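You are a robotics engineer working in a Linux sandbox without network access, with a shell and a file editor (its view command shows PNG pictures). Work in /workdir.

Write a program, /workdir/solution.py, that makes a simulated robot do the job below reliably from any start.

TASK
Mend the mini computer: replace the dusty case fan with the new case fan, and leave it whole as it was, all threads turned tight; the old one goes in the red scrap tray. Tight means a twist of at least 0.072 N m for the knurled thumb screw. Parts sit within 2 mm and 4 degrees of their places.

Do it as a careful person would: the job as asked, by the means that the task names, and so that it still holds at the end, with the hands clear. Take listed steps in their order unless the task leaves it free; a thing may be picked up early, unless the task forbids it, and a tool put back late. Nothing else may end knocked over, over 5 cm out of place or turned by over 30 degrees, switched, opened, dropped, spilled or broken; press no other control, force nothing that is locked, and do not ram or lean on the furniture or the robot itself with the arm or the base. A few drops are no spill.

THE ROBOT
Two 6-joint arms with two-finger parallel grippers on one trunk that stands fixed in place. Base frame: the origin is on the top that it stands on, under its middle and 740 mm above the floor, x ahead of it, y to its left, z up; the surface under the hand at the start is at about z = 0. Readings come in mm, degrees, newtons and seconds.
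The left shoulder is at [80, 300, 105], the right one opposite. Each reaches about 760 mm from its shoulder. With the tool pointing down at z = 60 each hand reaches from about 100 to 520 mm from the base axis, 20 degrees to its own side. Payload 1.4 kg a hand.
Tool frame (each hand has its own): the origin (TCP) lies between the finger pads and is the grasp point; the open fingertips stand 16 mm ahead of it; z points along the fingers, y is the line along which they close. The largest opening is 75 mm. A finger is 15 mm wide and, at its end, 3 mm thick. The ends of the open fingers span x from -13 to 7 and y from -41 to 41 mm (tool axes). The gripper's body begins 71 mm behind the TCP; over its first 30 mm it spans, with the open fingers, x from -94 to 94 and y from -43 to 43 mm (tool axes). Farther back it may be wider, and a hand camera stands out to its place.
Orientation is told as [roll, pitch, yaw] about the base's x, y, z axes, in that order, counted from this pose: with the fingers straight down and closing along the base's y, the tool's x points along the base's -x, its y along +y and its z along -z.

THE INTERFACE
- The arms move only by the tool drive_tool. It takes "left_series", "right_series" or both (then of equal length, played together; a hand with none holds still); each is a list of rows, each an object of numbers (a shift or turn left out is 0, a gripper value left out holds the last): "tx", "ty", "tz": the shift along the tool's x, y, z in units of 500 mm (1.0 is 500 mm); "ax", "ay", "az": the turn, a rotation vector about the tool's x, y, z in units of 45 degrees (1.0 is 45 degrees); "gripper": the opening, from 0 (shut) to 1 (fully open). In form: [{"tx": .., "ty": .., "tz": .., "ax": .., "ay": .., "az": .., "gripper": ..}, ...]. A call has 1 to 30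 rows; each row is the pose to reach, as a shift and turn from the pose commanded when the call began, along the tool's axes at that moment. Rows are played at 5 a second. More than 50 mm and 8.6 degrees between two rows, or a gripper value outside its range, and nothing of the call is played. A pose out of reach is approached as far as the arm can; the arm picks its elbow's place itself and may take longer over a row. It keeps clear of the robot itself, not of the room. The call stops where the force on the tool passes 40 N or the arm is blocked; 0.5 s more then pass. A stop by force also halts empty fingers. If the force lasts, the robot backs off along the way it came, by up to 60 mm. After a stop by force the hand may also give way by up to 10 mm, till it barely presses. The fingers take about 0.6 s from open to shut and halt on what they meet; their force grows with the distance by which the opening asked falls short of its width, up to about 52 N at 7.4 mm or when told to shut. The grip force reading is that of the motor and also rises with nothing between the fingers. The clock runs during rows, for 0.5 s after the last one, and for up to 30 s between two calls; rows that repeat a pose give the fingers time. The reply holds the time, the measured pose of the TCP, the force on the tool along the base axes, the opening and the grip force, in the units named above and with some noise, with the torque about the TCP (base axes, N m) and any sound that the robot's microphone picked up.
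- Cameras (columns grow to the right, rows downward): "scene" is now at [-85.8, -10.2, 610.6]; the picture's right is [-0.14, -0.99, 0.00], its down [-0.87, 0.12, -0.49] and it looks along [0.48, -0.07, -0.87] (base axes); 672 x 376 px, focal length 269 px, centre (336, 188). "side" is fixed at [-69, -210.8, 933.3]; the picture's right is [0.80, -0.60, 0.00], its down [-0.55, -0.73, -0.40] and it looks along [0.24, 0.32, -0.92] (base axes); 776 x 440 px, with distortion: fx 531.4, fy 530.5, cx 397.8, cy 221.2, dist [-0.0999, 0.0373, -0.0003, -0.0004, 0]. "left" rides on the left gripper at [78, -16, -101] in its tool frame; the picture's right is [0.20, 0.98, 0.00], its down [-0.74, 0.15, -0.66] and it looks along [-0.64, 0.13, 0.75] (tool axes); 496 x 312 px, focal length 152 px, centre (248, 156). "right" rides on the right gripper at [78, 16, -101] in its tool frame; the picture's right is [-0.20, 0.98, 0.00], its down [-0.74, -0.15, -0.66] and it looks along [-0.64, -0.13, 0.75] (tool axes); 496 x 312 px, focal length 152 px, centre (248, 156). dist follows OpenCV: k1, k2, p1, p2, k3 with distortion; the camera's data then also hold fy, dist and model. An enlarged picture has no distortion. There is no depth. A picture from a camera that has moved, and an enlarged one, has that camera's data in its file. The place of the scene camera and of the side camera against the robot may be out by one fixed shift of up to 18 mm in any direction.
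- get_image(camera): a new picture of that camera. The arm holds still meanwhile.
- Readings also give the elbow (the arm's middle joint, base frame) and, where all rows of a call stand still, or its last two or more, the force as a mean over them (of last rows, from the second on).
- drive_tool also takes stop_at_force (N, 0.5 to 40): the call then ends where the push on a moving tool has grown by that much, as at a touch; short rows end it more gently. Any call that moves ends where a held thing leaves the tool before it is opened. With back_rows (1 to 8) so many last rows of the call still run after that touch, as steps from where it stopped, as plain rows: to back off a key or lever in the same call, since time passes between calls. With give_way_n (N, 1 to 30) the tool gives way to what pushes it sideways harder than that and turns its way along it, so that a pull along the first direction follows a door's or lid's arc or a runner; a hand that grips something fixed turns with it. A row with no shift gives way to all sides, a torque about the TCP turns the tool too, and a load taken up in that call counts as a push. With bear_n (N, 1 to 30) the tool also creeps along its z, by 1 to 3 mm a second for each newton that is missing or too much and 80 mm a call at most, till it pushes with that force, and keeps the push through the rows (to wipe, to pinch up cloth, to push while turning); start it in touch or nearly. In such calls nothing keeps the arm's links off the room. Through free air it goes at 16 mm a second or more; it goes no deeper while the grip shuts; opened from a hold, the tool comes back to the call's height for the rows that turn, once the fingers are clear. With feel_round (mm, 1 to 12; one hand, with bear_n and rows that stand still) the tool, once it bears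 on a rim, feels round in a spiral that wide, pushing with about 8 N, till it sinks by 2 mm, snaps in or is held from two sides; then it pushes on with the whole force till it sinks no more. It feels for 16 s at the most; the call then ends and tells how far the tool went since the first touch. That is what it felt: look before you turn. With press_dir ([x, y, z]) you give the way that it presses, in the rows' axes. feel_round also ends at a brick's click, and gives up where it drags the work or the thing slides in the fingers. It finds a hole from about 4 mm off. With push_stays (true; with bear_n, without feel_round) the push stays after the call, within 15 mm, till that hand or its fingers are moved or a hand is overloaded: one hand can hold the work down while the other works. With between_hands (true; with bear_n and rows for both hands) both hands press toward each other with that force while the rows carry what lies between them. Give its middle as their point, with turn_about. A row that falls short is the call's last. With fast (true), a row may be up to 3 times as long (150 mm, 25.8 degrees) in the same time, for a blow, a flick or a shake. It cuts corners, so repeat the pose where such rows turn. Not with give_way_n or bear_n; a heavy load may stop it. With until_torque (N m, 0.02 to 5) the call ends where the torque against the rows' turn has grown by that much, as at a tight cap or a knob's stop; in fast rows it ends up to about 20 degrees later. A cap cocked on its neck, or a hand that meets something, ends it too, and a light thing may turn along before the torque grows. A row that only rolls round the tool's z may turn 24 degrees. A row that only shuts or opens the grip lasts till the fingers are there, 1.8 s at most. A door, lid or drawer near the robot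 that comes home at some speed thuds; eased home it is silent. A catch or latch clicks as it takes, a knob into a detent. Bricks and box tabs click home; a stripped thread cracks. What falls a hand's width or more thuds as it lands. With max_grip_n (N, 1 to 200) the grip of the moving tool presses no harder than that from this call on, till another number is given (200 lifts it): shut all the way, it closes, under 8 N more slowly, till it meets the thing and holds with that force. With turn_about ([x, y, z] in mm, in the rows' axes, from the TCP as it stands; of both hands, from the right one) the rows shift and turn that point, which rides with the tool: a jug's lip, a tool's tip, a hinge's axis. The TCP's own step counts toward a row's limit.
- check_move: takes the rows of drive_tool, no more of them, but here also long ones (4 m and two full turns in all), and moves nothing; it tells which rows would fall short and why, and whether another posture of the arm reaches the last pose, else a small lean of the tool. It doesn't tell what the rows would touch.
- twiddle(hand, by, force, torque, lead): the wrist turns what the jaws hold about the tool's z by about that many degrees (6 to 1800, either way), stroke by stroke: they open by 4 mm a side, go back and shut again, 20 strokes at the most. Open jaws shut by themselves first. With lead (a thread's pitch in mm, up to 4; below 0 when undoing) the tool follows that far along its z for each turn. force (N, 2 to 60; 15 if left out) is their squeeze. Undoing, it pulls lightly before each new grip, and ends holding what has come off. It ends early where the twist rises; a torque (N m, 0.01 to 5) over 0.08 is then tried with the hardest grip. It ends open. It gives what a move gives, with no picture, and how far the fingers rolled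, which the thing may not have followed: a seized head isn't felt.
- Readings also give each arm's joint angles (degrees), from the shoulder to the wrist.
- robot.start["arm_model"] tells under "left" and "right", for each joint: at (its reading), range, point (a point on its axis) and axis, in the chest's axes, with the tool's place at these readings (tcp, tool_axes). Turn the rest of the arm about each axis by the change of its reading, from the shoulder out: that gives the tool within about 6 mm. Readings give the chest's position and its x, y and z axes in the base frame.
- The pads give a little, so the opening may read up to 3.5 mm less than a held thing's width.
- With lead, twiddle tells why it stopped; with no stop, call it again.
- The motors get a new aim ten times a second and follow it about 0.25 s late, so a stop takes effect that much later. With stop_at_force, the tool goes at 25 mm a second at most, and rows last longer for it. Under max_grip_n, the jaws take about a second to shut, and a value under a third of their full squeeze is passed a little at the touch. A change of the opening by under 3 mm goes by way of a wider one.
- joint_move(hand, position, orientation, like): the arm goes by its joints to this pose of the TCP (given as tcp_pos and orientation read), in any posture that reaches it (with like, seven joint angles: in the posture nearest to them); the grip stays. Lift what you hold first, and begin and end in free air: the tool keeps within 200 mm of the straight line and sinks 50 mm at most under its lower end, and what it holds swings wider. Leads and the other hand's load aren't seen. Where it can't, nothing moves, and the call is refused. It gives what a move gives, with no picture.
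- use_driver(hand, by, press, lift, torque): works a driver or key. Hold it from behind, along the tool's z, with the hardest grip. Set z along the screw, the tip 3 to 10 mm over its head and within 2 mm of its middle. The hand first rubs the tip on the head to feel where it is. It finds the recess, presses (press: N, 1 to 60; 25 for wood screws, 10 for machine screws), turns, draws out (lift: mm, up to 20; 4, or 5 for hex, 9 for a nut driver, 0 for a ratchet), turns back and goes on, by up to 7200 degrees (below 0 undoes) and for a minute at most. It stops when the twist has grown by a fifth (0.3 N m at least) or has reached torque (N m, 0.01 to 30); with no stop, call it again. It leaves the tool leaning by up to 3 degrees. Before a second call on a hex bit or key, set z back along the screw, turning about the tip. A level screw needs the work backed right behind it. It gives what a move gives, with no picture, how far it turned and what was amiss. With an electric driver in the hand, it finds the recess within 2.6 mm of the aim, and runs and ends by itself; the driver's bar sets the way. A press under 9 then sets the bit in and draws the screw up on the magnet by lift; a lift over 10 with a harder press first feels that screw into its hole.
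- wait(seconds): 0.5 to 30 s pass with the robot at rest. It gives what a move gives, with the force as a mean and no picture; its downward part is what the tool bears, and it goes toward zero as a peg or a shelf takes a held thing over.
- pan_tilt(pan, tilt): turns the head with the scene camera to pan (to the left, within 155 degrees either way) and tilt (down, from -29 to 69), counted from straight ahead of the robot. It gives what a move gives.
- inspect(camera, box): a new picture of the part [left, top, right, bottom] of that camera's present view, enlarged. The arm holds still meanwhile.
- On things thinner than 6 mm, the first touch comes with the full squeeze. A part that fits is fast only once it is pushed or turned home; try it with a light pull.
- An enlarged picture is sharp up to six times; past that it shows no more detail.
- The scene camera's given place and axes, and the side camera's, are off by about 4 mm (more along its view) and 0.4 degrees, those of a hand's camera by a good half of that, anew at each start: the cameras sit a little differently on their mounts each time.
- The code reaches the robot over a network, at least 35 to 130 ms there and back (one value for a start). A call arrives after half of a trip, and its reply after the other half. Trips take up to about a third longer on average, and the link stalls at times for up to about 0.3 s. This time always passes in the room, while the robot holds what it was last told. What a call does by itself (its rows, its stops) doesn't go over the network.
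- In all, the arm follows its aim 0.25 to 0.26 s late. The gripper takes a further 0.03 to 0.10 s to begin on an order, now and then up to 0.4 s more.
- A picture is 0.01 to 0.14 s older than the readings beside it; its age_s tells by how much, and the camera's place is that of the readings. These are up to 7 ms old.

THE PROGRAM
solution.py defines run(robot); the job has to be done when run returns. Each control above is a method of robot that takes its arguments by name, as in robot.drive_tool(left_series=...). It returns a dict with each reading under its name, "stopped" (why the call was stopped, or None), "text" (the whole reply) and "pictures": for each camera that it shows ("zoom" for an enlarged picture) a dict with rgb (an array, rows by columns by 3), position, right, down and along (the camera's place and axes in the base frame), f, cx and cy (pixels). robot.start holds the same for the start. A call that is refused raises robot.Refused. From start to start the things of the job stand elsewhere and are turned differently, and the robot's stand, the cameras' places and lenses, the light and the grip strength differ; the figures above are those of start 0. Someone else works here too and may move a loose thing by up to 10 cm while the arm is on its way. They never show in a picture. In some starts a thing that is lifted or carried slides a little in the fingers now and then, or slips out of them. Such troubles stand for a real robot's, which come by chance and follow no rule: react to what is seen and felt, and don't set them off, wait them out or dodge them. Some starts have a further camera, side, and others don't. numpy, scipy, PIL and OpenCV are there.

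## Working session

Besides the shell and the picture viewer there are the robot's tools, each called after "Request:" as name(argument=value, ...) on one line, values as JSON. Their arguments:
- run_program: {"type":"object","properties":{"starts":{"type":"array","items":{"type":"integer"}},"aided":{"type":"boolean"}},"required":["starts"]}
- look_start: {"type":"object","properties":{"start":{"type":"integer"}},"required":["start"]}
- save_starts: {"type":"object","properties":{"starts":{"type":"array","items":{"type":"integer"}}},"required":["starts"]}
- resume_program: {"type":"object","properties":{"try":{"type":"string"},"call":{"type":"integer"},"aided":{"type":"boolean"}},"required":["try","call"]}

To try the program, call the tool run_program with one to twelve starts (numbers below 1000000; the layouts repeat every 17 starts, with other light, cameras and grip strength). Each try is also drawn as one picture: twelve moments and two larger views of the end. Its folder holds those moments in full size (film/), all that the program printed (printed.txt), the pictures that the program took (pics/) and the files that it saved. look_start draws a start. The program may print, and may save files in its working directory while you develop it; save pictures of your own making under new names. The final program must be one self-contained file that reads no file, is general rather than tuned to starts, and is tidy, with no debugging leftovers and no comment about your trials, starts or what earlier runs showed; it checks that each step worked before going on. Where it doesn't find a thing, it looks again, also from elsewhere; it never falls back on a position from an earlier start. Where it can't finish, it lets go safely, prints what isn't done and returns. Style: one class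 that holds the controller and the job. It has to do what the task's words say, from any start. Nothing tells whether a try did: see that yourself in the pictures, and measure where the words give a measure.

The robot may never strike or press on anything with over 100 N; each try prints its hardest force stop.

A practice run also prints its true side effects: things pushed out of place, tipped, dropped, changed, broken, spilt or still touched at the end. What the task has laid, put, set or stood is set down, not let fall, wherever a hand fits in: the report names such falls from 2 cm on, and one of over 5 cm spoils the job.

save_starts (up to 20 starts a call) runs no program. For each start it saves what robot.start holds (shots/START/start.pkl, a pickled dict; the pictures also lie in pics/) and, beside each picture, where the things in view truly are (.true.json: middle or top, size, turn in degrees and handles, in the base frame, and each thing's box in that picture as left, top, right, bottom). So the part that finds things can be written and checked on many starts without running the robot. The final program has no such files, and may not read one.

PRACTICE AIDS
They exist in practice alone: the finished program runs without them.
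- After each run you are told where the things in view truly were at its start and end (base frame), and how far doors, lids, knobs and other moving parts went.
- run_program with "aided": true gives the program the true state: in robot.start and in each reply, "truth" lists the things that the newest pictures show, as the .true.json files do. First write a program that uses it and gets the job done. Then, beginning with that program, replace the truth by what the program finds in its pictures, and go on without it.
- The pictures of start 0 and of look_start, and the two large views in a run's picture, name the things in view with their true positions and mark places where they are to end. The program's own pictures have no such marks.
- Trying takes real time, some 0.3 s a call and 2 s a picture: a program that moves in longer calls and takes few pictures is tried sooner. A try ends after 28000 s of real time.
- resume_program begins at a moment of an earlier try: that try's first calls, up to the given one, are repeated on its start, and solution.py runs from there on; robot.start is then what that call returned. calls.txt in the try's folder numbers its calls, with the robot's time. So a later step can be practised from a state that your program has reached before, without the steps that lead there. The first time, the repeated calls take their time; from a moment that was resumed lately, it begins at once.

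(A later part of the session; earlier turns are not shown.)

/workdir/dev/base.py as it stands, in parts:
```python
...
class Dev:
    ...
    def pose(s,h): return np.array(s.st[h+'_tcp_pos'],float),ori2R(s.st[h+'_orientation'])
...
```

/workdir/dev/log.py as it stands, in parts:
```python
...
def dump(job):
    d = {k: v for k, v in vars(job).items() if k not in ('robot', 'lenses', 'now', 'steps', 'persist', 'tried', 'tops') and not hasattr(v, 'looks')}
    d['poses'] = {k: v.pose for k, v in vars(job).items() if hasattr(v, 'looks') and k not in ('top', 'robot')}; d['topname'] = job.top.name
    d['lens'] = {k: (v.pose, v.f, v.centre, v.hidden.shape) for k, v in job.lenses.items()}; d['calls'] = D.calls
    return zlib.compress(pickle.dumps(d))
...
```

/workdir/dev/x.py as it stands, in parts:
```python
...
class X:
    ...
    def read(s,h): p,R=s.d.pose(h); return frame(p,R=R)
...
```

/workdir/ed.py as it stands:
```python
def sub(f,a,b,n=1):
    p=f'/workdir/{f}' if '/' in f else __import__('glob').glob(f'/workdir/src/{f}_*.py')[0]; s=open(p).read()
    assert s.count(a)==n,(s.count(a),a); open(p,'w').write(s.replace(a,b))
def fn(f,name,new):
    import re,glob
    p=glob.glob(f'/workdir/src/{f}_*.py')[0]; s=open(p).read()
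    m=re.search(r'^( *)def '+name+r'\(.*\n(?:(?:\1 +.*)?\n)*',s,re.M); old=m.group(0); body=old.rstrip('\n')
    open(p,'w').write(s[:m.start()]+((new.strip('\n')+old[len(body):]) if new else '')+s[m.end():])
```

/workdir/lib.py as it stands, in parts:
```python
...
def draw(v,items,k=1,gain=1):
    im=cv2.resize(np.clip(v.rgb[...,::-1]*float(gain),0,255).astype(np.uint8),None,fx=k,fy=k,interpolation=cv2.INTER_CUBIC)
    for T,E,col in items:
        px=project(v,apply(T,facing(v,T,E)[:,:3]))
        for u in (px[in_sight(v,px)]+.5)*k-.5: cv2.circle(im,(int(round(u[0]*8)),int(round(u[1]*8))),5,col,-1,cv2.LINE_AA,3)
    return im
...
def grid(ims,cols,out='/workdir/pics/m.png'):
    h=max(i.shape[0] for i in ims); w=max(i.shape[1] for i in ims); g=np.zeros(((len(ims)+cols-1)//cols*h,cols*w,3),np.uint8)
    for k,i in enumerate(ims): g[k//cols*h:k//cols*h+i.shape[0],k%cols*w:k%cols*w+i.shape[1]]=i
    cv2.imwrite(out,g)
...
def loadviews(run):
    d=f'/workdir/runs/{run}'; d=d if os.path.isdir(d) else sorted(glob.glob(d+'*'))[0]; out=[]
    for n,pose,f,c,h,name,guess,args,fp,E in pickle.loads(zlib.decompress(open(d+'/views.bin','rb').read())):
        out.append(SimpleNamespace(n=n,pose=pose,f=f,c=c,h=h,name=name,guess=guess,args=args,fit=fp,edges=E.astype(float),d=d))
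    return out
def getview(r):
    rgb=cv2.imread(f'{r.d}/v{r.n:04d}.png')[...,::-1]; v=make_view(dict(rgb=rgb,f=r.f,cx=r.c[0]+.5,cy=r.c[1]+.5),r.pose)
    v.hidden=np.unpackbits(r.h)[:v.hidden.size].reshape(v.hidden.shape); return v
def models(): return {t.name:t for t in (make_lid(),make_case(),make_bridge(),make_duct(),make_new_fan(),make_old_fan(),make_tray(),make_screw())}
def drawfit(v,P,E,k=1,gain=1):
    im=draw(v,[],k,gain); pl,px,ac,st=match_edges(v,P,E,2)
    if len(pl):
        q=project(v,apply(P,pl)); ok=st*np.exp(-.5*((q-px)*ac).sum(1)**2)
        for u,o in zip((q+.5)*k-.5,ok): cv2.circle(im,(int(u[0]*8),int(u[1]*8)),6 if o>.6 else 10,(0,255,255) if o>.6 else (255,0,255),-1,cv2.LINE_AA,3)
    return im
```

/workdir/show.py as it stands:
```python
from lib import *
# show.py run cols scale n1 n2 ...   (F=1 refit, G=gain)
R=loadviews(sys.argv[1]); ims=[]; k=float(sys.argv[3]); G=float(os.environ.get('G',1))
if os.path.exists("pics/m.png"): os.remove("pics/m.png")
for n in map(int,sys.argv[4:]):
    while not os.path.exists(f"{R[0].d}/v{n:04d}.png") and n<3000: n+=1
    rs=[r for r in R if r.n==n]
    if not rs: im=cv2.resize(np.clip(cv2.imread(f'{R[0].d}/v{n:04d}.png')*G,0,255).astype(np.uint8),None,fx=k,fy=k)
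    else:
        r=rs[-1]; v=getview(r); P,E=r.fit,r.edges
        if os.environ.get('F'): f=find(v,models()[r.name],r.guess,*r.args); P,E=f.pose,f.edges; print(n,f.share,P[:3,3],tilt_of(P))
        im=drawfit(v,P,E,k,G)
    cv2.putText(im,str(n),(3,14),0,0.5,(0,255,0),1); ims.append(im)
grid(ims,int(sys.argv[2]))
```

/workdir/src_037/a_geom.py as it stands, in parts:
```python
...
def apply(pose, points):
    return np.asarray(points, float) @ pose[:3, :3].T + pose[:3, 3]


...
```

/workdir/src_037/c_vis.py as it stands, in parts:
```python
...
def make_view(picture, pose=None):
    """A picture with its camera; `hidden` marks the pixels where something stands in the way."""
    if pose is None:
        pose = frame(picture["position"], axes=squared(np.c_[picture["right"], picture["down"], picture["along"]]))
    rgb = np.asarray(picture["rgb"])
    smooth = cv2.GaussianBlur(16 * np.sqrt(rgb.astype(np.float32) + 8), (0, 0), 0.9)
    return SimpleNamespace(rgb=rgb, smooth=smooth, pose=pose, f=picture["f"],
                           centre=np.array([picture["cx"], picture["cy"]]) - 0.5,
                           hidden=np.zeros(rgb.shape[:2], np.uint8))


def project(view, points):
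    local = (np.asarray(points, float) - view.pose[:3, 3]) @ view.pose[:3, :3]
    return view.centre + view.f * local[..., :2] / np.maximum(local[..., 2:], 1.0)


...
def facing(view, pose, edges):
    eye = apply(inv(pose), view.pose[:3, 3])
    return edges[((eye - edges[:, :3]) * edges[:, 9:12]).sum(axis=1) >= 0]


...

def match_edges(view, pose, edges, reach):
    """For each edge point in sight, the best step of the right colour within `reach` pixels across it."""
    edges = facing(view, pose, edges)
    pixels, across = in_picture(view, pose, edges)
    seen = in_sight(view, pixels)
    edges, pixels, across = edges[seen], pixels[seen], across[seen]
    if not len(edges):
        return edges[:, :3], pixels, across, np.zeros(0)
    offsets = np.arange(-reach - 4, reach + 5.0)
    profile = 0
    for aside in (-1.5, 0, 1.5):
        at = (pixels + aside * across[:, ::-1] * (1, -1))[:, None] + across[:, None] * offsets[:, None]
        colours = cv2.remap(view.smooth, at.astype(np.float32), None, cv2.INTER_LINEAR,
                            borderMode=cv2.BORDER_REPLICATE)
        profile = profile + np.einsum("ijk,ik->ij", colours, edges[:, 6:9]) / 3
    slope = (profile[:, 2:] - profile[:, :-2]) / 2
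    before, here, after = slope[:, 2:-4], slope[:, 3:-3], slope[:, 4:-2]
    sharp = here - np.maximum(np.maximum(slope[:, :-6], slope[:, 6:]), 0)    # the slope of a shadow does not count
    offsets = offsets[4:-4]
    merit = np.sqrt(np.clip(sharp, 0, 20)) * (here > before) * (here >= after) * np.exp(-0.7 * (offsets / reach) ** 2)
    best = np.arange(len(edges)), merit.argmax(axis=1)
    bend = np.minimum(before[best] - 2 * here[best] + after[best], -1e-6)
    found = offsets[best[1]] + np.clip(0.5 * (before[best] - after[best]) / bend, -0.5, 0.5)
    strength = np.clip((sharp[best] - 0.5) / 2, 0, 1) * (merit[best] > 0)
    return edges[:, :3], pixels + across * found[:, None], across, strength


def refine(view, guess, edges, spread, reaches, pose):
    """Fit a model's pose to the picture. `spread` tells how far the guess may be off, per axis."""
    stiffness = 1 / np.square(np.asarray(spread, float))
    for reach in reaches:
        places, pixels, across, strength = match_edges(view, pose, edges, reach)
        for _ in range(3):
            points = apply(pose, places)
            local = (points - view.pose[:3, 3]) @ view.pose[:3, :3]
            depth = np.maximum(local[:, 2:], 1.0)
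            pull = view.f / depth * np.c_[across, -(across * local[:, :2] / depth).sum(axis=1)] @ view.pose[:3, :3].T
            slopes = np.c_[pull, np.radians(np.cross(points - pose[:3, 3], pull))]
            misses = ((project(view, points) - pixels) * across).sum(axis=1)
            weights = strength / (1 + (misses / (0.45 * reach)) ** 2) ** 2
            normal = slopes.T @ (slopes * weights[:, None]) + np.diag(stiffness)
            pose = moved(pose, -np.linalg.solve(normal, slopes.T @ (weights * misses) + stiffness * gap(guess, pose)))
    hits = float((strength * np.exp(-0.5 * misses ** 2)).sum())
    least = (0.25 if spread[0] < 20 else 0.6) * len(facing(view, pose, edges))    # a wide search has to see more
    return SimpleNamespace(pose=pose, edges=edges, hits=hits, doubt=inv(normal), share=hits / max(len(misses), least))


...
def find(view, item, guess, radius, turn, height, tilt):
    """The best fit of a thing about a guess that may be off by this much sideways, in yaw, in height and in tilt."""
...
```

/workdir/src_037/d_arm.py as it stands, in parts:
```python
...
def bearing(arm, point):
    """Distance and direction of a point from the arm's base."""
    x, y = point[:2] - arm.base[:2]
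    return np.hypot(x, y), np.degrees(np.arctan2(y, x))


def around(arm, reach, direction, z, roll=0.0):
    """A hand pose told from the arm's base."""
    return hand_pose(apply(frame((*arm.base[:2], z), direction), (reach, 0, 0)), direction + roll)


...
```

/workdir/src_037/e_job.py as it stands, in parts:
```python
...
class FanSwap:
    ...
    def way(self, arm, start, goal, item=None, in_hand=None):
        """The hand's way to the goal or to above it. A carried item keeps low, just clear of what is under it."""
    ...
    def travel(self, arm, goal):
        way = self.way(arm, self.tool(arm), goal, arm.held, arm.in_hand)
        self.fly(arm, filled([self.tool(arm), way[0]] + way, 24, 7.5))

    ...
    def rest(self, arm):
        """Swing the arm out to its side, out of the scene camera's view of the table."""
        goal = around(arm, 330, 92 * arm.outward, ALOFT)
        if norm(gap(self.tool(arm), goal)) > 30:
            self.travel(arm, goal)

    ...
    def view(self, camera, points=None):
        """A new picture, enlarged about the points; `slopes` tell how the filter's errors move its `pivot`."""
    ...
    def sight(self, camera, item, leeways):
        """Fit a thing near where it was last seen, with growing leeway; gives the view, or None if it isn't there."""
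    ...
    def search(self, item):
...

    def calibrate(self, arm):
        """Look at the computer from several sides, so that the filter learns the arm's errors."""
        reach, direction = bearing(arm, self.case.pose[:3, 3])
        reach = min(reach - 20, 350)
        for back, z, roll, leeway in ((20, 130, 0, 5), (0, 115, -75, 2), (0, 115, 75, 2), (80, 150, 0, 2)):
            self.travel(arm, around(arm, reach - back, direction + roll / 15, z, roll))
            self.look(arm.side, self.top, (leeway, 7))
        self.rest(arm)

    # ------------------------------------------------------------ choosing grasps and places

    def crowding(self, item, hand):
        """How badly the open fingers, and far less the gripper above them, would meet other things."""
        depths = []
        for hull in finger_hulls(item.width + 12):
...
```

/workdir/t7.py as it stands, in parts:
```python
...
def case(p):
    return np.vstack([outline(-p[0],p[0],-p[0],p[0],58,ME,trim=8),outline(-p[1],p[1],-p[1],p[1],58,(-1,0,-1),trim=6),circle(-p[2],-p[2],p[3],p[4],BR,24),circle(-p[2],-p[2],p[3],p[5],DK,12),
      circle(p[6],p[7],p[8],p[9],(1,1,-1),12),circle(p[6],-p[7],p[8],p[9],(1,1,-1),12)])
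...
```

```bash
cd /workdir && W=170 ./L 038_start54/ 0 85 | grep -v "r110\|fan"; python show.py 038_start54/ 3 0.9 18 37 38 42 49 52 53 2>&1 | tail -1
```

```text
 0 0 STEP 0 find the things
 0 0 WAKE left 
 1 2 glide miss [-0.6 -0. -0.4 -0. -8. 0.]
 6 16 mount [81.63 -18.19 -102.83]
 6 16 WAKE right 
 7 18 glide miss [-0.1 0. -0.4 0. -7.9 -0.]
 14 38 mount [75.75 17.13 -99.97]
 14 38 SURVEY 
 14 38 SEARCH lid 
 17 38 fit 17 scene lid r20 share 0.94 hits 427/648 (258.5,22.2,59.6 y-90.3 t0.2) d [0.2 0.1 -0.4 0.2 0.3 -0.] 0.8s
 17 38 fit 17 scene computer r20 share 0.42 hits 177/420 (247.9,21.7,26.9 y-90.3 t0.5) d [-10.4 -0.4 -33.1 0.2 -0.3 -0.] 0.5s
 18 38 fit 18 scene lid r6 share 0.94 hits 427/648 (258.9,22.2,59.0 y-0.3 t0.3) d [0.4 0. -0.6 0.1 0.3 0.] 0.5s
 18 38 learn [-0. 0. -7.65 -0.06 -0.12 0.] [260.07 21.63 -0.25]
 18 38 SEARCH scrap tray 
 21 38 fit 21 scene scrap tray r20 share 0.48 hits 56/236 (311.0,-127.7,23.3 y10.6 t20.8) d [-1.6 -11.6 0.7 15.2 -1.3 11.9] 0.2s
 23 38 fit 23 scene scrap tray r20 share 0.27 hits 22/236 (-17.8,-22.5,20.4 y89.7 t0.4) d [-1.6 -16.3 -0.3 0.6 -0.1 8.] 0.2s
 25 38 fit 25 scene scrap tray r20 share 0.99 hits 117/236 (231.4,-177.1,5.6 y-0.5 t1.0) d [-8.2 5.7 13.2 -4.5 5.5 -2.1] 0.2s
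 34 38 CALIBRATE left 
 37 73 fit 37 left lid r30 share 0.59 hits 254/648 (264.5,28.1,55.5 y1.3 t1.9) d [4.4 6.5 3.4 -1.7 1. 1.5] 0.6s
 38 73 fit 38 left lid r42 share 0.57 hits 242/648 (264.5,28.1,55.6 y1.3 t1.9) d [4.4 6.4 3.5 -1.6 1. 1.5] 0.5s
 38 73 RAISED calibrate RuntimeError('the lid is not where it was')
 38 73 TRUTH new[208,189,5]y86; lid[265,30,63]y-90; screw[206,-29,63]y-90; compu[265,30,29]y-90; tray[240,-170,15]y-90
 38 73 WAKE left 
 39 77 glide miss [-0.2 -0.8 -0.4 -4.8 -3.4 -0.2]
 44 91 mount [81.63 -18.18 -102.86]
 44 91 WAKE right 
 45 92 glide miss [0.3 -0.6 -0.2 -0. -0.1 -0.1]
 53 117 mount [75.78 17.13 -99.91]
 53 117 SURVEY 
 54 117 fit 54 scene lid r9 share 0.95 hits 432/648 (260.0,21.6,52.1 y-0.2 t0.2) d [-0. -0. 0.1 0.1 0.2 0.] 0.4s
 54 117 learn [-0. 0. -8.18 -0.08 -0.2 0.] [260.83 21.4 -0.25]
 55 117 fit 55 scene scrap tray r9 share 0.99 hits 117/236 (232.2,-177.3,5.6 y-0.5 t1.1) d [0.8 -0.2 0. -0.6 0.9 -0.] 0.2s
 56 117 CALIBRATE left 
 59 130 fit 59 left lid r30 share 0.58 hits 246/648 (264.9,27.7,56.0 y1.1 t1.9) d [4.1 6.3 3.9 -1.7 1. 1.3] 0.5s
 60 130 fit 60 left lid r42 share 0.56 hits 237/648 (264.9,27.7,56.0 y1.1 t1.9) d [4.1 6.3 3.9 -1.6 1. 1.4] 0.6s
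 60 130 RAISED calibrate RuntimeError('the lid is not where it was')
 60 130 TRUTH new[208,189,5]y86; lid[265,30,63]y-90; screw[206,-29,63]y-90; compu[265,30,29]y-90; tray[240,-170,15]y-90
 60 130 WAKE left 
 61 134 glide miss [0.3 -0.6 -0.4 -5. -3.6 -0.]
 66 148 mount [81.63 -18.2 -102.86]
 66 148 WAKE right 
 67 149 glide miss [0.3 -0.9 -0.4 0. -0.1 -0.1]
 75 174 mount [75.74 17.13 -99.9]
 75 174 SURVEY 
 76 174 fit 76 scene lid r9 share 0.96 hits 432/648 (260.8,21.4,52.1 y-0.2 t0.1) d [-0. 0. 0. 0. 0.1 -0.] 0.5s
 76 174 learn [-0. 0. -8.4 -0.09 -0.23 0.] [261.16 21.31 -0.25]
 77 174 fit 77 scene scrap tray r9 share 0.99 hits 117/236 (232.6,-177.4,5.6 y-0.5 t1.0) d [0.4 -0.1 -0. -0.6 0.8 0.] 0.2s
 78 174 CALIBRATE left 
 81 187 fit 81 left lid r30 share 0.58 hits 247/648 (264.6,27.8,55.4 y1.1 t1.9) d [3.4 6.5 3.3 -1.6 1. 1.3] 0.5s
 82 187 fit 82 left lid r42 share 0.57 hits 244/648 (264.6,27.7,55.5 y1.0 t1.9) d [3.5 6.4 3.4 -1.6 1. 1.3] 0.6s
 82 187 RAISED calibrate RuntimeError('the lid is not where it was')
 82 187 TRUTH new[208,189,5]y86; lid[265,30,63]y-90; screw[206,-29,63]y-90; compu[265,30,29]y-90; tray[240,-170,15]y-90
 82 187 WAKE left 
 83 191 glide miss [0.1 -0.2 -0.9 -4.9 -3.5 -0.]
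```

```bash
cd /workdir && cat > t16.py <<'E'
from lib import *
R=loadviews('038_start54/'); ims=[]
for n in (37,38):
    r=[r for r in R if r.n==n][0]; v=getview(r); ims+= [draw(v,[],1.5),drawfit(v,r.fit,r.edges,1.5)]
grid(ims,2)
E
python t16.py
```

```text
(no output)
```

View /workdir/pics/m.png

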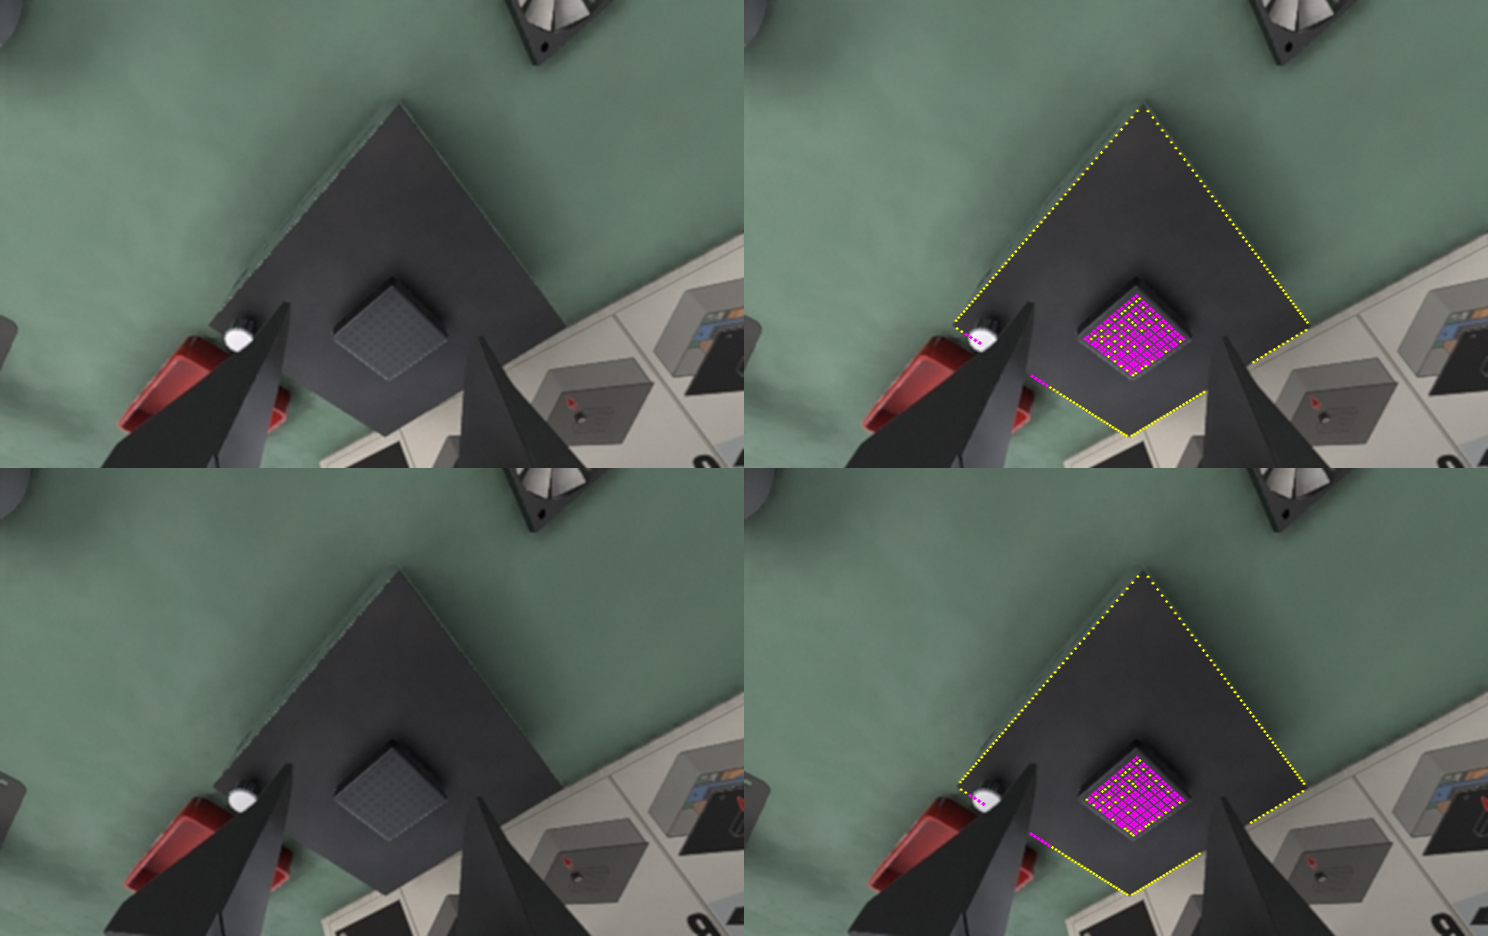

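Request:
save_starts(starts=[100,101,102,103,104,105,106,107,108,109,110,111,112,113,114,115,116,117,118,119])

```text
shots/100: start.pkl, pics/000_scene.true.json, pics/000_right.true.json, pics/000_left.true.json, pics/000_side.true.json
shots/101: start.pkl, pics/000_scene.true.json, pics/000_right.true.json, pics/000_left.true.json, pics/000_side.true.json
shots/102: start.pkl, pics/000_scene.true.json, pics/000_right.true.json, pics/000_left.true.json, pics/000_side.true.json
shots/103: start.pkl, pics/000_scene.true.json, pics/000_right.true.json, pics/000_left.true.json, pics/000_side.true.json
shots/104: start.pkl, pics/000_scene.true.json, pics/000_right.true.json, pics/000_left.true.json, pics/000_side.true.json
shots/105: start.pkl, pics/000_scene.true.json, pics/000_right.true.json, pics/000_left.true.json, pics/000_side.true.json
shots/106: start.pkl, pics/000_scene.true.json, pics/000_right.true.json, pics/000_left.true.json, pics/000_side.true.json
shots/107: start.pkl, pics/000_scene.true.json, pics/000_right.true.json, pics/000_left.true.json, pics/000_side.true.json
shots/108: start.pkl, pics/000_scene.true.json, pics/000_right.true.json, pics/000_left.true.json, pics/000_side.true.json
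shots/109: start.pkl, pics/000_scene.true.json, pics/000_right.true.json, pics/000_left.true.json, pics/000_side.true.json
shots/110: start.pkl, pics/000_scene.true.json, pics/000_right.true.json, pics/000_left.true.json, pics/000_side.true.json
shots/111: start.pkl, pics/000_scene.true.json, pics/000_right.true.json, pics/000_left.true.json, pics/000_side.true.json
shots/112: start.pkl, pics/000_scene.true.json, pics/000_right.true.json, pics/000_left.true.json, pics/000_side.true.json
shots/113: start.pkl, pics/000_scene.true.json, pics/000_right.true.json, pics/000_left.true.json, pics/000_side.true.json
shots/114: start.pkl, pics/000_scene.true.json, pics/000_right.true.json, pics/000_left.true.json, pics/000_side.true.json
shots/115: start.pkl, pics/000_scene.true.json, pics/000_right.true.json, pics/000_left.true.json, pics/000_side.true.json
shots/116: start.pkl, pics/000_scene.true.json, pics/000_right.true.json, pics/000_left.true.json, pics/000_side.true.json
shots/117: start.pkl, pics/000_scene.true.json, pics/000_right.true.json, pics/000_left.true.json, pics/000_side.true.json
shots/118: start.pkl, pics/000_scene.true.json, pics/000_right.true.json, pics/000_left.true.json, pics/000_side.true.json
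shots/119: start.pkl, pics/000_scene.true.json, pics/000_right.true.json, pics/000_left.true.json, pics/000_side.true.json
```

```bash
cd /workdir; ls shots/100 shots/100/pics; head -c 900 shots/100/pics/000_left.true.json; echo; cat shots/100/pics/000_left.json | head -c 600
```

```text
shots/100:
pics
start.pkl

shots/100/pics:
000_left.json
000_left.png
000_left.true.json
000_right.json
000_right.png
000_right.true.json
000_scene.json
000_scene.png
000_scene.true.json
000_side.json
000_side.png
000_side.true.json
{"time_s": 0.0, "things": [{"name": "new case fan", "centre": [166.0, 122.0, 5.0], "size": [50.0, 50.0, 10.0], "yaw": -142.0, "tilt": 0, "foot_top_z": [0.0, 10.0]}, {"name": "mini computer lid", "centre": [215.0, -20.0, 63.0], "size": [150.0, 150.0, 21.0], "yaw": -90.0, "tilt": 0, "foot_top_z": [52.0, 73.0]}, {"name": "knurled thumb screw", "centre": [156.0, -79.0, 63.0], "size": [17.0, 17.0, 26.0], "yaw": -90.0, "tilt": 0, "foot_top_z": [50.0, 76.0]}, {"name": "scrap", "top": [165.0, -176.0, 4.0], "size": [114.0, 94.0], "yaw": 91.0}, {"name": "green cross screwdriver", "centre": [331.0, 335.0, 70.0], "size": [21.0, 21.0, 128.0], "yaw": -90.0, "tilt": 1, "foot_top_z": [6.0, 134.0], "box": [298, 46, 355, 98]}, {"name": "screwdriver foot", "centre": [330.0, 335.0, 20.0], "size": [60.0, 60.0, 39.0], "yaw": -90.0, "tilt": 0, "foot_top_z": [0.0, 39.0], "box": [274, 17, 323, 75]}, {"name": "ne
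{"position": [320.7, 280.7, 239.0], "right": [-0.2119, 0.9772, -0.0097], "down": [0.7321, 0.1653, 0.6609], "along": [0.6475, 0.1331, -0.7504], "f": 151.8, "cx": 248.0, "cy": 156.0, "age_s": 0.024}
```

```bash
cd /workdir && stat -c '%y %n' shots/100/start.pkl shots/119/start.pkl runs/038_start54/log.txt | cut -c12-19,36-; cat > camstat.py <<'E'
import cv2,glob,numpy as np,re,json
rows={}
for f in glob.glob('/workdir/shots/*/pics/000_scene.png')+glob.glob('/workdir/runs/*/pics/000_scene.png'):
    s=int(re.search(r'(\d+)/pics',f).group(1))
    if s in rows: continue
    o=[]
    for c in ('scene','left','right'):
        im=cv2.imread(f.replace('scene',c))
        if im is None: break
        g=im.astype(np.float32).mean(2); hp=g-cv2.GaussianBlur(g,(0,0),1)
        noise=1.48*np.median(abs(hp)); 
        def gm(x): return np.hypot(cv2.Sobel(x,-1,1,0,ksize=1),cv2.Sobel(x,-1,0,1,ksize=1))
        a,b=gm(g),gm(cv2.GaussianBlur(g,(0,0),2)); sharp=np.percentile(a,99.5)/np.percentile(b,99.5)
        m=im.reshape(-1,3)[:,::-1].astype(float); gr=m[(m[:,1]>m[:,0]*1.1)&(m[:,1]>m[:,2]*.95)&(m[:,1]>40)]; col=np.median(gr,0)
        o.append([sharp,noise,col[1],col[0]/col[1],col[2]/col[1]])
    else: rows[s]=np.array(o)
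S=np.array(sorted(rows)); A=np.array([rows[s] for s in S])
for ci,c in enumerate(('scene','left','right')):
    for k,n in enumerate(('sharp','noise','green','r/g','b/g')):
        i=A[:,ci,k].argsort(); print(c,n,'low',' '.join(f'{S[j]}:{A[j,ci,k]:.2f}' for j in i[:5]),'| med %.2f |'%np.median(A[:,ci,k]),'high',' '.join(f'{S[j]}:{A[j,ci,k]:.2f}' for j in i[-5:]))
print(len(S),rows[54].round(2))
E
python camstat.py
```

```text
15:02:42 shots/100/start.pkl
15:00:42 shots/119/start.pkl
14:53:41 runs/038_start54/log.txt
scene sharp low 116:2.70 100:2.72 51:2.76 106:2.78 1:2.79 | med 3.41 | high 20:4.23 107:4.26 13:4.30 57:4.34 22:4.70
scene noise low 100:0.76 105:0.83 61:0.85 9:0.85 16:0.87 | med 1.40 | high 49:2.28 101:2.40 40:2.41 43:2.45 107:2.50
scene green low 28:105.00 14:111.00 9:111.00 50:115.00 54:115.00 | med 130.00 | high 1:145.00 7:146.00 19:146.00 37:153.00 119:189.00
scene r/g low 39:0.75 118:0.76 3:0.76 16:0.76 102:0.76 | med 0.79 | high 7:0.84 37:0.84 6:0.85 14:0.86 25:0.86
scene b/g low 60:0.84 8:0.84 14:0.86 5:0.86 34:0.86 | med 0.90 | high 4:0.96 15:0.96 101:0.96 16:0.98 118:0.98
left sharp low 7:2.03 10:2.07 26:2.15 29:2.16 106:2.18 | med 2.88 | high 32:3.68 41:3.70 111:3.71 57:3.80 118:3.86
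left noise low 14:0.74 54:0.78 112:0.80 7:0.83 101:0.88 | med 1.48 | high 4:2.31 51:2.32 111:2.33 20:2.41 119:2.77
left green low 112:77.00 104:88.00 61:91.00 12:91.00 50:92.00 | med 111.00 | high 110:137.00 42:140.00 6:141.00 57:145.00 59:147.00
left r/g low 56:0.74 16:0.74 48:0.75 30:0.76 5:0.76 | med 0.79 | high 14:0.83 42:0.84 111:0.84 116:0.86 50:0.87
left b/g low 50:0.84 14:0.84 61:0.85 100:0.85 116:0.85 | med 0.91 | high 4:0.94 16:0.95 6:0.95 15:0.95 30:0.97
right sharp low 35:1.84 16:1.87 117:1.88 25:1.90 26:1.92 | med 2.62 | high 56:3.67 58:3.71 32:3.74 5:3.75 19:3.82
right noise low 11:0.65 17:0.67 49:0.68 16:0.74 10:0.75 | med 1.26 | high 40:2.09 21:2.15 108:2.16 3:2.22 38:2.31
right green low 9:110.00 58:110.00 12:113.00 49:115.00 114:115.00 | med 138.00 | high 106:157.00 4:158.00 0:159.00 32:173.00 11:188.00
right r/g low 52:0.74 119:0.75 34:0.75 22:0.77 40:0.77 | med 0.82 | high 7:0.86 25:0.87 57:0.87 111:0.87 112:0.89
right b/g low 54:0.84 42:0.85 111:0.85 14:0.86 57:0.86 | med 0.91 | high 32:0.96 34:0.96 119:0.97 52:0.97 110:1.00
78 [[  3.84   0.95 115.     0.83   0.86]
 [  2.4    0.78  92.     0.82   0.88]
 [  3.12   1.3  118.     0.86   0.84]]
```

```bash
cd /workdir && cat > t17.py <<'E'
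from lib import *
import time,sys,random
src=open('/workdir/src/c_vis.py').read().replace("strength = np.clip((sharp[best] - 0.5) / 2, 0, 1) * (merit[best] > 0)","strength = sharp[best] * (merit[best] > 0)").replace('def match_edges','def me2')
a=src.index('def me2'); exec(src[a:src.index('def refine')])
M=models(); out=[]
runs=sorted(glob.glob('runs/03[2468]_*'))[int(sys.argv[1])::2]
for d in runs:
    R=loadviews(d[5:]+'/'); last=None
    for r in R:
        if r.args[0]>100 or r.name=='thumb screw': continue
        if last is None or last[0]!=r.n:
            v=getview(r); g=v.smooth.sum(2)/3**.5; noise=1.48*np.median(abs(g[:,2:]-g[:,:-2]))/2; last=(r.n,v,noise)
        _,v,noise=last
        E=facing(v,r.fit,r.edges); pl,px,ac,sh=me2(v,r.fit,r.edges,2)
        if not len(pl): continue
        miss=((project(v,apply(r.fit,pl))-px)*ac).sum(1)
        nd=sum(len(x) for x in M[r.name].details); det=np.zeros(len(pl),bool)
        if nd: det=(abs(pl[:,None]-r.edges[None,-nd:,:3]).sum(2)<1e-3).any(1)
        out.append(dict(run=d[5:],n=r.n,name=r.name,scene=v.rgb.shape[1]>600,r=r.args[0],noise=noise,sh=sh.astype(np.float32),miss=miss.astype(np.float32),det=det,nf=len(E),fit=r.fit,guess=r.guess))
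pickle.dump(out,open(f'/tmp/sh{sys.argv[1]}.pkl','wb'))
E
(python t17.py 0 & python t17.py 1; wait); cat > t18.py <<'E'
from lib import *
O=pickle.load(open('/tmp/sh0.pkl','rb'))+pickle.load(open('/tmp/sh1.pkl','rb'))
def share(o,unit):
    st=np.clip((o['sh']/unit-1)/4,0,1); return (st*np.exp(-.5*o['miss']**2)).sum()/max(len(st),(0.25 if o['r']<20 else .6)*o['nf'])
print(np.percentile([o['noise'] for o in O],[1,10,50,90,99]), [round(float(o['noise']),2) for o in O if o['run'].startswith('038') and not o['scene']][:3])
for name in models():
  for sc in (0,1):
    X=[o for o in O if o['name']==name and o['scene']==sc and o['r']!=20]
    if not X: continue
    s=np.array([share(o,.5) for o in X]); print(name,'scene' if sc else 'hand',len(X),np.histogram(s,[0,.4,.5,.55,.6,.65,.7,.75,.8,.9,1.1])[0])
E
python t18.py
```

```text
[0.39 0.62 1.02 1.65 2.31] [0.59, 0.6, 0.59]
lid hand 1856 [   3    5    3   21    9   14   35   38  169 1559]
lid scene 719 [ 20   1   1   0   0   0   0   6  14 677]
computer hand 677 [  1   0   2   4   3   4  19  18 231 395]
computer scene 355 [  8   0   0   0   1   0   0   2  24 320]
drive bridge hand 583 [  4   0   0   0   1   2   8  48 338 182]
drive bridge scene 95 [24  0  0  0  0  2  0  2 36 31]
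air duct hand 556 [  2   0   0   1   0   6   7  11  34 495]
air duct scene 93 [16  1  0  0  6  4  0  0 14 52]
new fan hand 515 [  2   2   2   5   5  23  62 104 192 118]
new fan scene 71 [17  2  0  0  0  0  1  1  5 45]
dusty fan hand 282 [ 1  5  2  6  5  0 37 65 94 67]
dusty fan scene 71 [ 5  1  0  0  0  0  0  0 13 52]
scrap tray hand 31 [ 0  0  0  0  0  0  0  0  0 31]
scrap tray scene 544 [  1   0   1   3   2   3   1  14  63 456]
```

```bash
cd /workdir && cat >> t18.py <<'E'
from collections import defaultdict
def sh2(o,w=1,ad=True):
    unit=np.clip(.45*o['noise'],.2,.5) if ad else .5
    st=np.clip((o['sh']/unit-1)/4,0,1); W=np.where(o['det'],w,1); return (W*st*np.exp(-.5*o['miss']**2)).sum()/W.mean()/max(len(st),(0.25 if o['r']<20 else .6)*o['nf'])
for name in ('lid','computer','new fan','dusty fan','air duct'):
    D=defaultdict(list)
    for o in O:
        if o['name']==name and o['r']!=20 and .45<share(o,.5)<.7: D[o['run']].append(f"{o['n']}{'s'*o['scene']}r{o['r']:.0f}:{100*share(o,.5):.0f}>{100*sh2(o):.0f}>{100*sh2(o,.5):.0f}")
    print(name); [print('  ',k.replace('start',''),len(v),' '.join(v[:7])) for k,v in D.items()]
    X=[o for o in O if o['name']==name and o['r']==20 and share(o,.5)<.62]
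    print('   false',len(X),[np.percentile([f(o) for o in X],[50,90,98,100]) for f in (lambda o:share(o,.5),sh2,lambda o:sh2(o,.5))] if X else '')
E
python t18.py | tail -n +16
```

```text
lid
   032_22 1 25r42:56>56>64
   032_26 2 22r30:61>73>79 23r42:61>73>79
   032_28 3 25r30:69>73>79 26r42:68>73>79 48sr9:52>53>52
   034_26 2 35r30:65>78>82 36r42:62>74>80
   034_29 3 35r30:64>70>76 36r42:62>68>75 44r42:47>50>61
   036_36 3 33r30:68>79>81 34r42:67>77>80 367r48:68>68>64
   036_40 5 835r48:68>68>64 1113r6:66>66>75 1114r18:56>56>68 1115r48:56>56>68 1119r6:53>53>55
   038_54 16 37r30:59>79>83 38r42:57>75>80 59r30:58>77>81 60r42:55>72>78 81r30:58>77>81 82r42:57>75>80 103r30:58>77>82
   032_18 1 727r18:69>69>69
   032_25 3 37r42:53>53>63 680r48:60>60>63 714r48:57>57>60
   032_33 1 23r42:69>76>81
   034_25 2 43r42:54>54>63 674r48:63>63>65
   034_28 2 31r30:67>71>78 32r42:64>68>75
   034_30 2 33r30:65>73>76 34r42:47>53>62
   036_37 4 35r30:65>67>75 36r42:62>63>72 44r42:48>49>59 776sr9:47>48>47
   036_39 1 32r42:57>57>64
   036_49 1 40r42:70>80>84
   false 194 [array([0.31, 0.44, 0.51, 0.58]), array([0.32, 0.45, 0.51, 0.58]), array([0.4 , 0.61, 0.64, 0.69])]
computer
   034_26 1 543r18:69>69>69
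   032_20 1 615sr8:65>66>65
   036_39 12 525r6:67>68>68 526r18:59>59>60 529r6:65>66>66 530r18:59>59>60 534r6:61>62>63 535r18:55>56>57 540r6:60>61>62
   false 281 [array([0.29, 0.47, 0.5 , 0.61]), array([0.29, 0.48, 0.52, 0.61]), array([0.3 , 0.48, 0.52, 0.62])]
new fan
   032_26 10 486r30:67>68>68 503r18:67>67>69 504r48:69>69>69 514r48:66>66>68 524r48:66>67>66 531r6:57>58>61 532r18:57>58>61
   034_21 1 476r48:69>69>70
   034_26 1 519r18:69>69>70
   034_29 2 494r18:68>68>70 495r48:64>64>64
   034_31 1 478r48:69>69>71
   036_40 1 627r48:69>71>72
   036_42 3 602r30:68>68>67 605r18:70>70>68 608r18:68>68>66
   036_48 1 626r48:68>68>70
   032_27 3 472r6:63>64>66 473r18:64>65>68 474r48:61>61>64
   032_33 1 473r48:69>69>71
   034_25 1 507r48:69>69>69
   034_28 1 479r48:69>69>71
   034_30 1 478r48:68>68>69
   036_37 2 538r18:69>69>72 539r48:66>66>68
   036_39 6 514r48:61>61>64 517r18:69>69>68 518r48:56>56>57 524r48:51>52>54 538r18:60>60>58 544r18:59>60>57
   false 212 [array([0.43, 0.56, 0.59, 0.61]), array([0.44, 0.57, 0.61, 0.62]), array([0.47, 0.59, 0.63, 0.65])]
dusty fan
   036_34 14 451r12:60>60>61 452r30:59>59>61 498r12:59>59>60 499r30:61>61>62 551r12:61>61>60 552r30:64>64>65 555r18:46>46>46
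   false 217 [array([0.4 , 0.58, 0.61, 0.61]), array([0.41, 0.59, 0.61, 0.63]), array([0.44, 0.61, 0.63, 0.66])]
air duct
   034_29 2 546r18:68>68>67 547r48:67>67>66
   034_31 1 640r6:59>59>60
   032_18 1 485r48:69>69>68
   032_33 1 522r48:70>70>69
   036_37 2 636r18:69>69>69 637r48:68>68>67
   036_41 10 586sr9:65>66>67 587sr24:62>63>63 592sr9:64>65>66 593sr24:65>65>67 598sr9:66>67>68 599sr24:66>66>68 604sr9:66>67>67
   false 76 [array([0.42, 0.52, 0.56, 0.61]), array([0.42, 0.52, 0.58, 0.69]), array([0.44, 0.54, 0.58, 0.7 ])]
```

```bash
cd /workdir && python - <<'E'
from ed import *
sub('c','''    """A picture with its camera; `hidden` marks the pixels where something stands in the way."""
''','''    """A picture with its camera; `hidden` marks what stands in the way, and steps under `faint` are grain."""
''')
sub('c','''    return SimpleNamespace(rgb=rgb, smooth=smooth, pose=pose, f=picture["f"],
''','''    grain = np.median(abs((smooth[:, 2:] - smooth[:, :-2]).sum(axis=2)))
    return SimpleNamespace(rgb=rgb, smooth=smooth, faint=np.clip(grain / 5, 0.2, 0.5), pose=pose, f=picture["f"],
''')
sub('c','np.clip((sharp[best] - 0.5) / 2, 0, 1)','np.clip((sharp[best] / view.faint - 1) / 4, 0, 1)')
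fn('e','calibrate','''
    def calibrate(self, arm):
        """Look at the computer from several sides, so that the filter learns the arm's errors."""
        reach, direction = bearing(arm, self.case.pose[:3, 3])
        reach, sights = min(reach - 20, 350), 0
        for back, z, roll in ((20, 130, 0), (0, 115, -75), (0, 115, 75), (80, 150, 0), (0, 115, 35), (0, 115, -35)):
            self.travel(arm, around(arm, reach - back, direction + roll / 15, z, roll))
            sights += bool(self.sight(arm.side, self.top, (2 if sights else 5, 7)))
            if sights == 4:
                break
        self.rest(arm)
        if sights < 3:
            raise RuntimeError(f"the {arm.side} camera does not show the computer")
''')
E
cat > vw.py <<'E'
from lib import *
# vw.py cols scale run:n ... ; refits with the present code
M=models(); ims=[]; C={}
for a in sys.argv[3:]:
    run,n=a.split(':'); run=run.replace('_','_start')+'/'; R=C.setdefault(run,None) or loadviews(run); C[run]=R
    r=[r for r in R if r.n==int(n)][0]; v=getview(r); f=find(v,M[r.name],r.guess,*r.args)
    im=drawfit(v,f.pose,f.edges,float(sys.argv[2])*496/v.rgb.shape[1],1.3); cv2.putText(im,f'{a} {f.share:.2f}',(3,14),0,.5,(0,255,0)); ims.append(im)
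grid(ims,int(sys.argv[1]))
E
python vw.py 3 1 032_26:531 032_27:472 036_42:605 034_29:494 036_39:517 036_39:544 034_31:640 034_29:546 036_39:534
```

```text
(no output)
```

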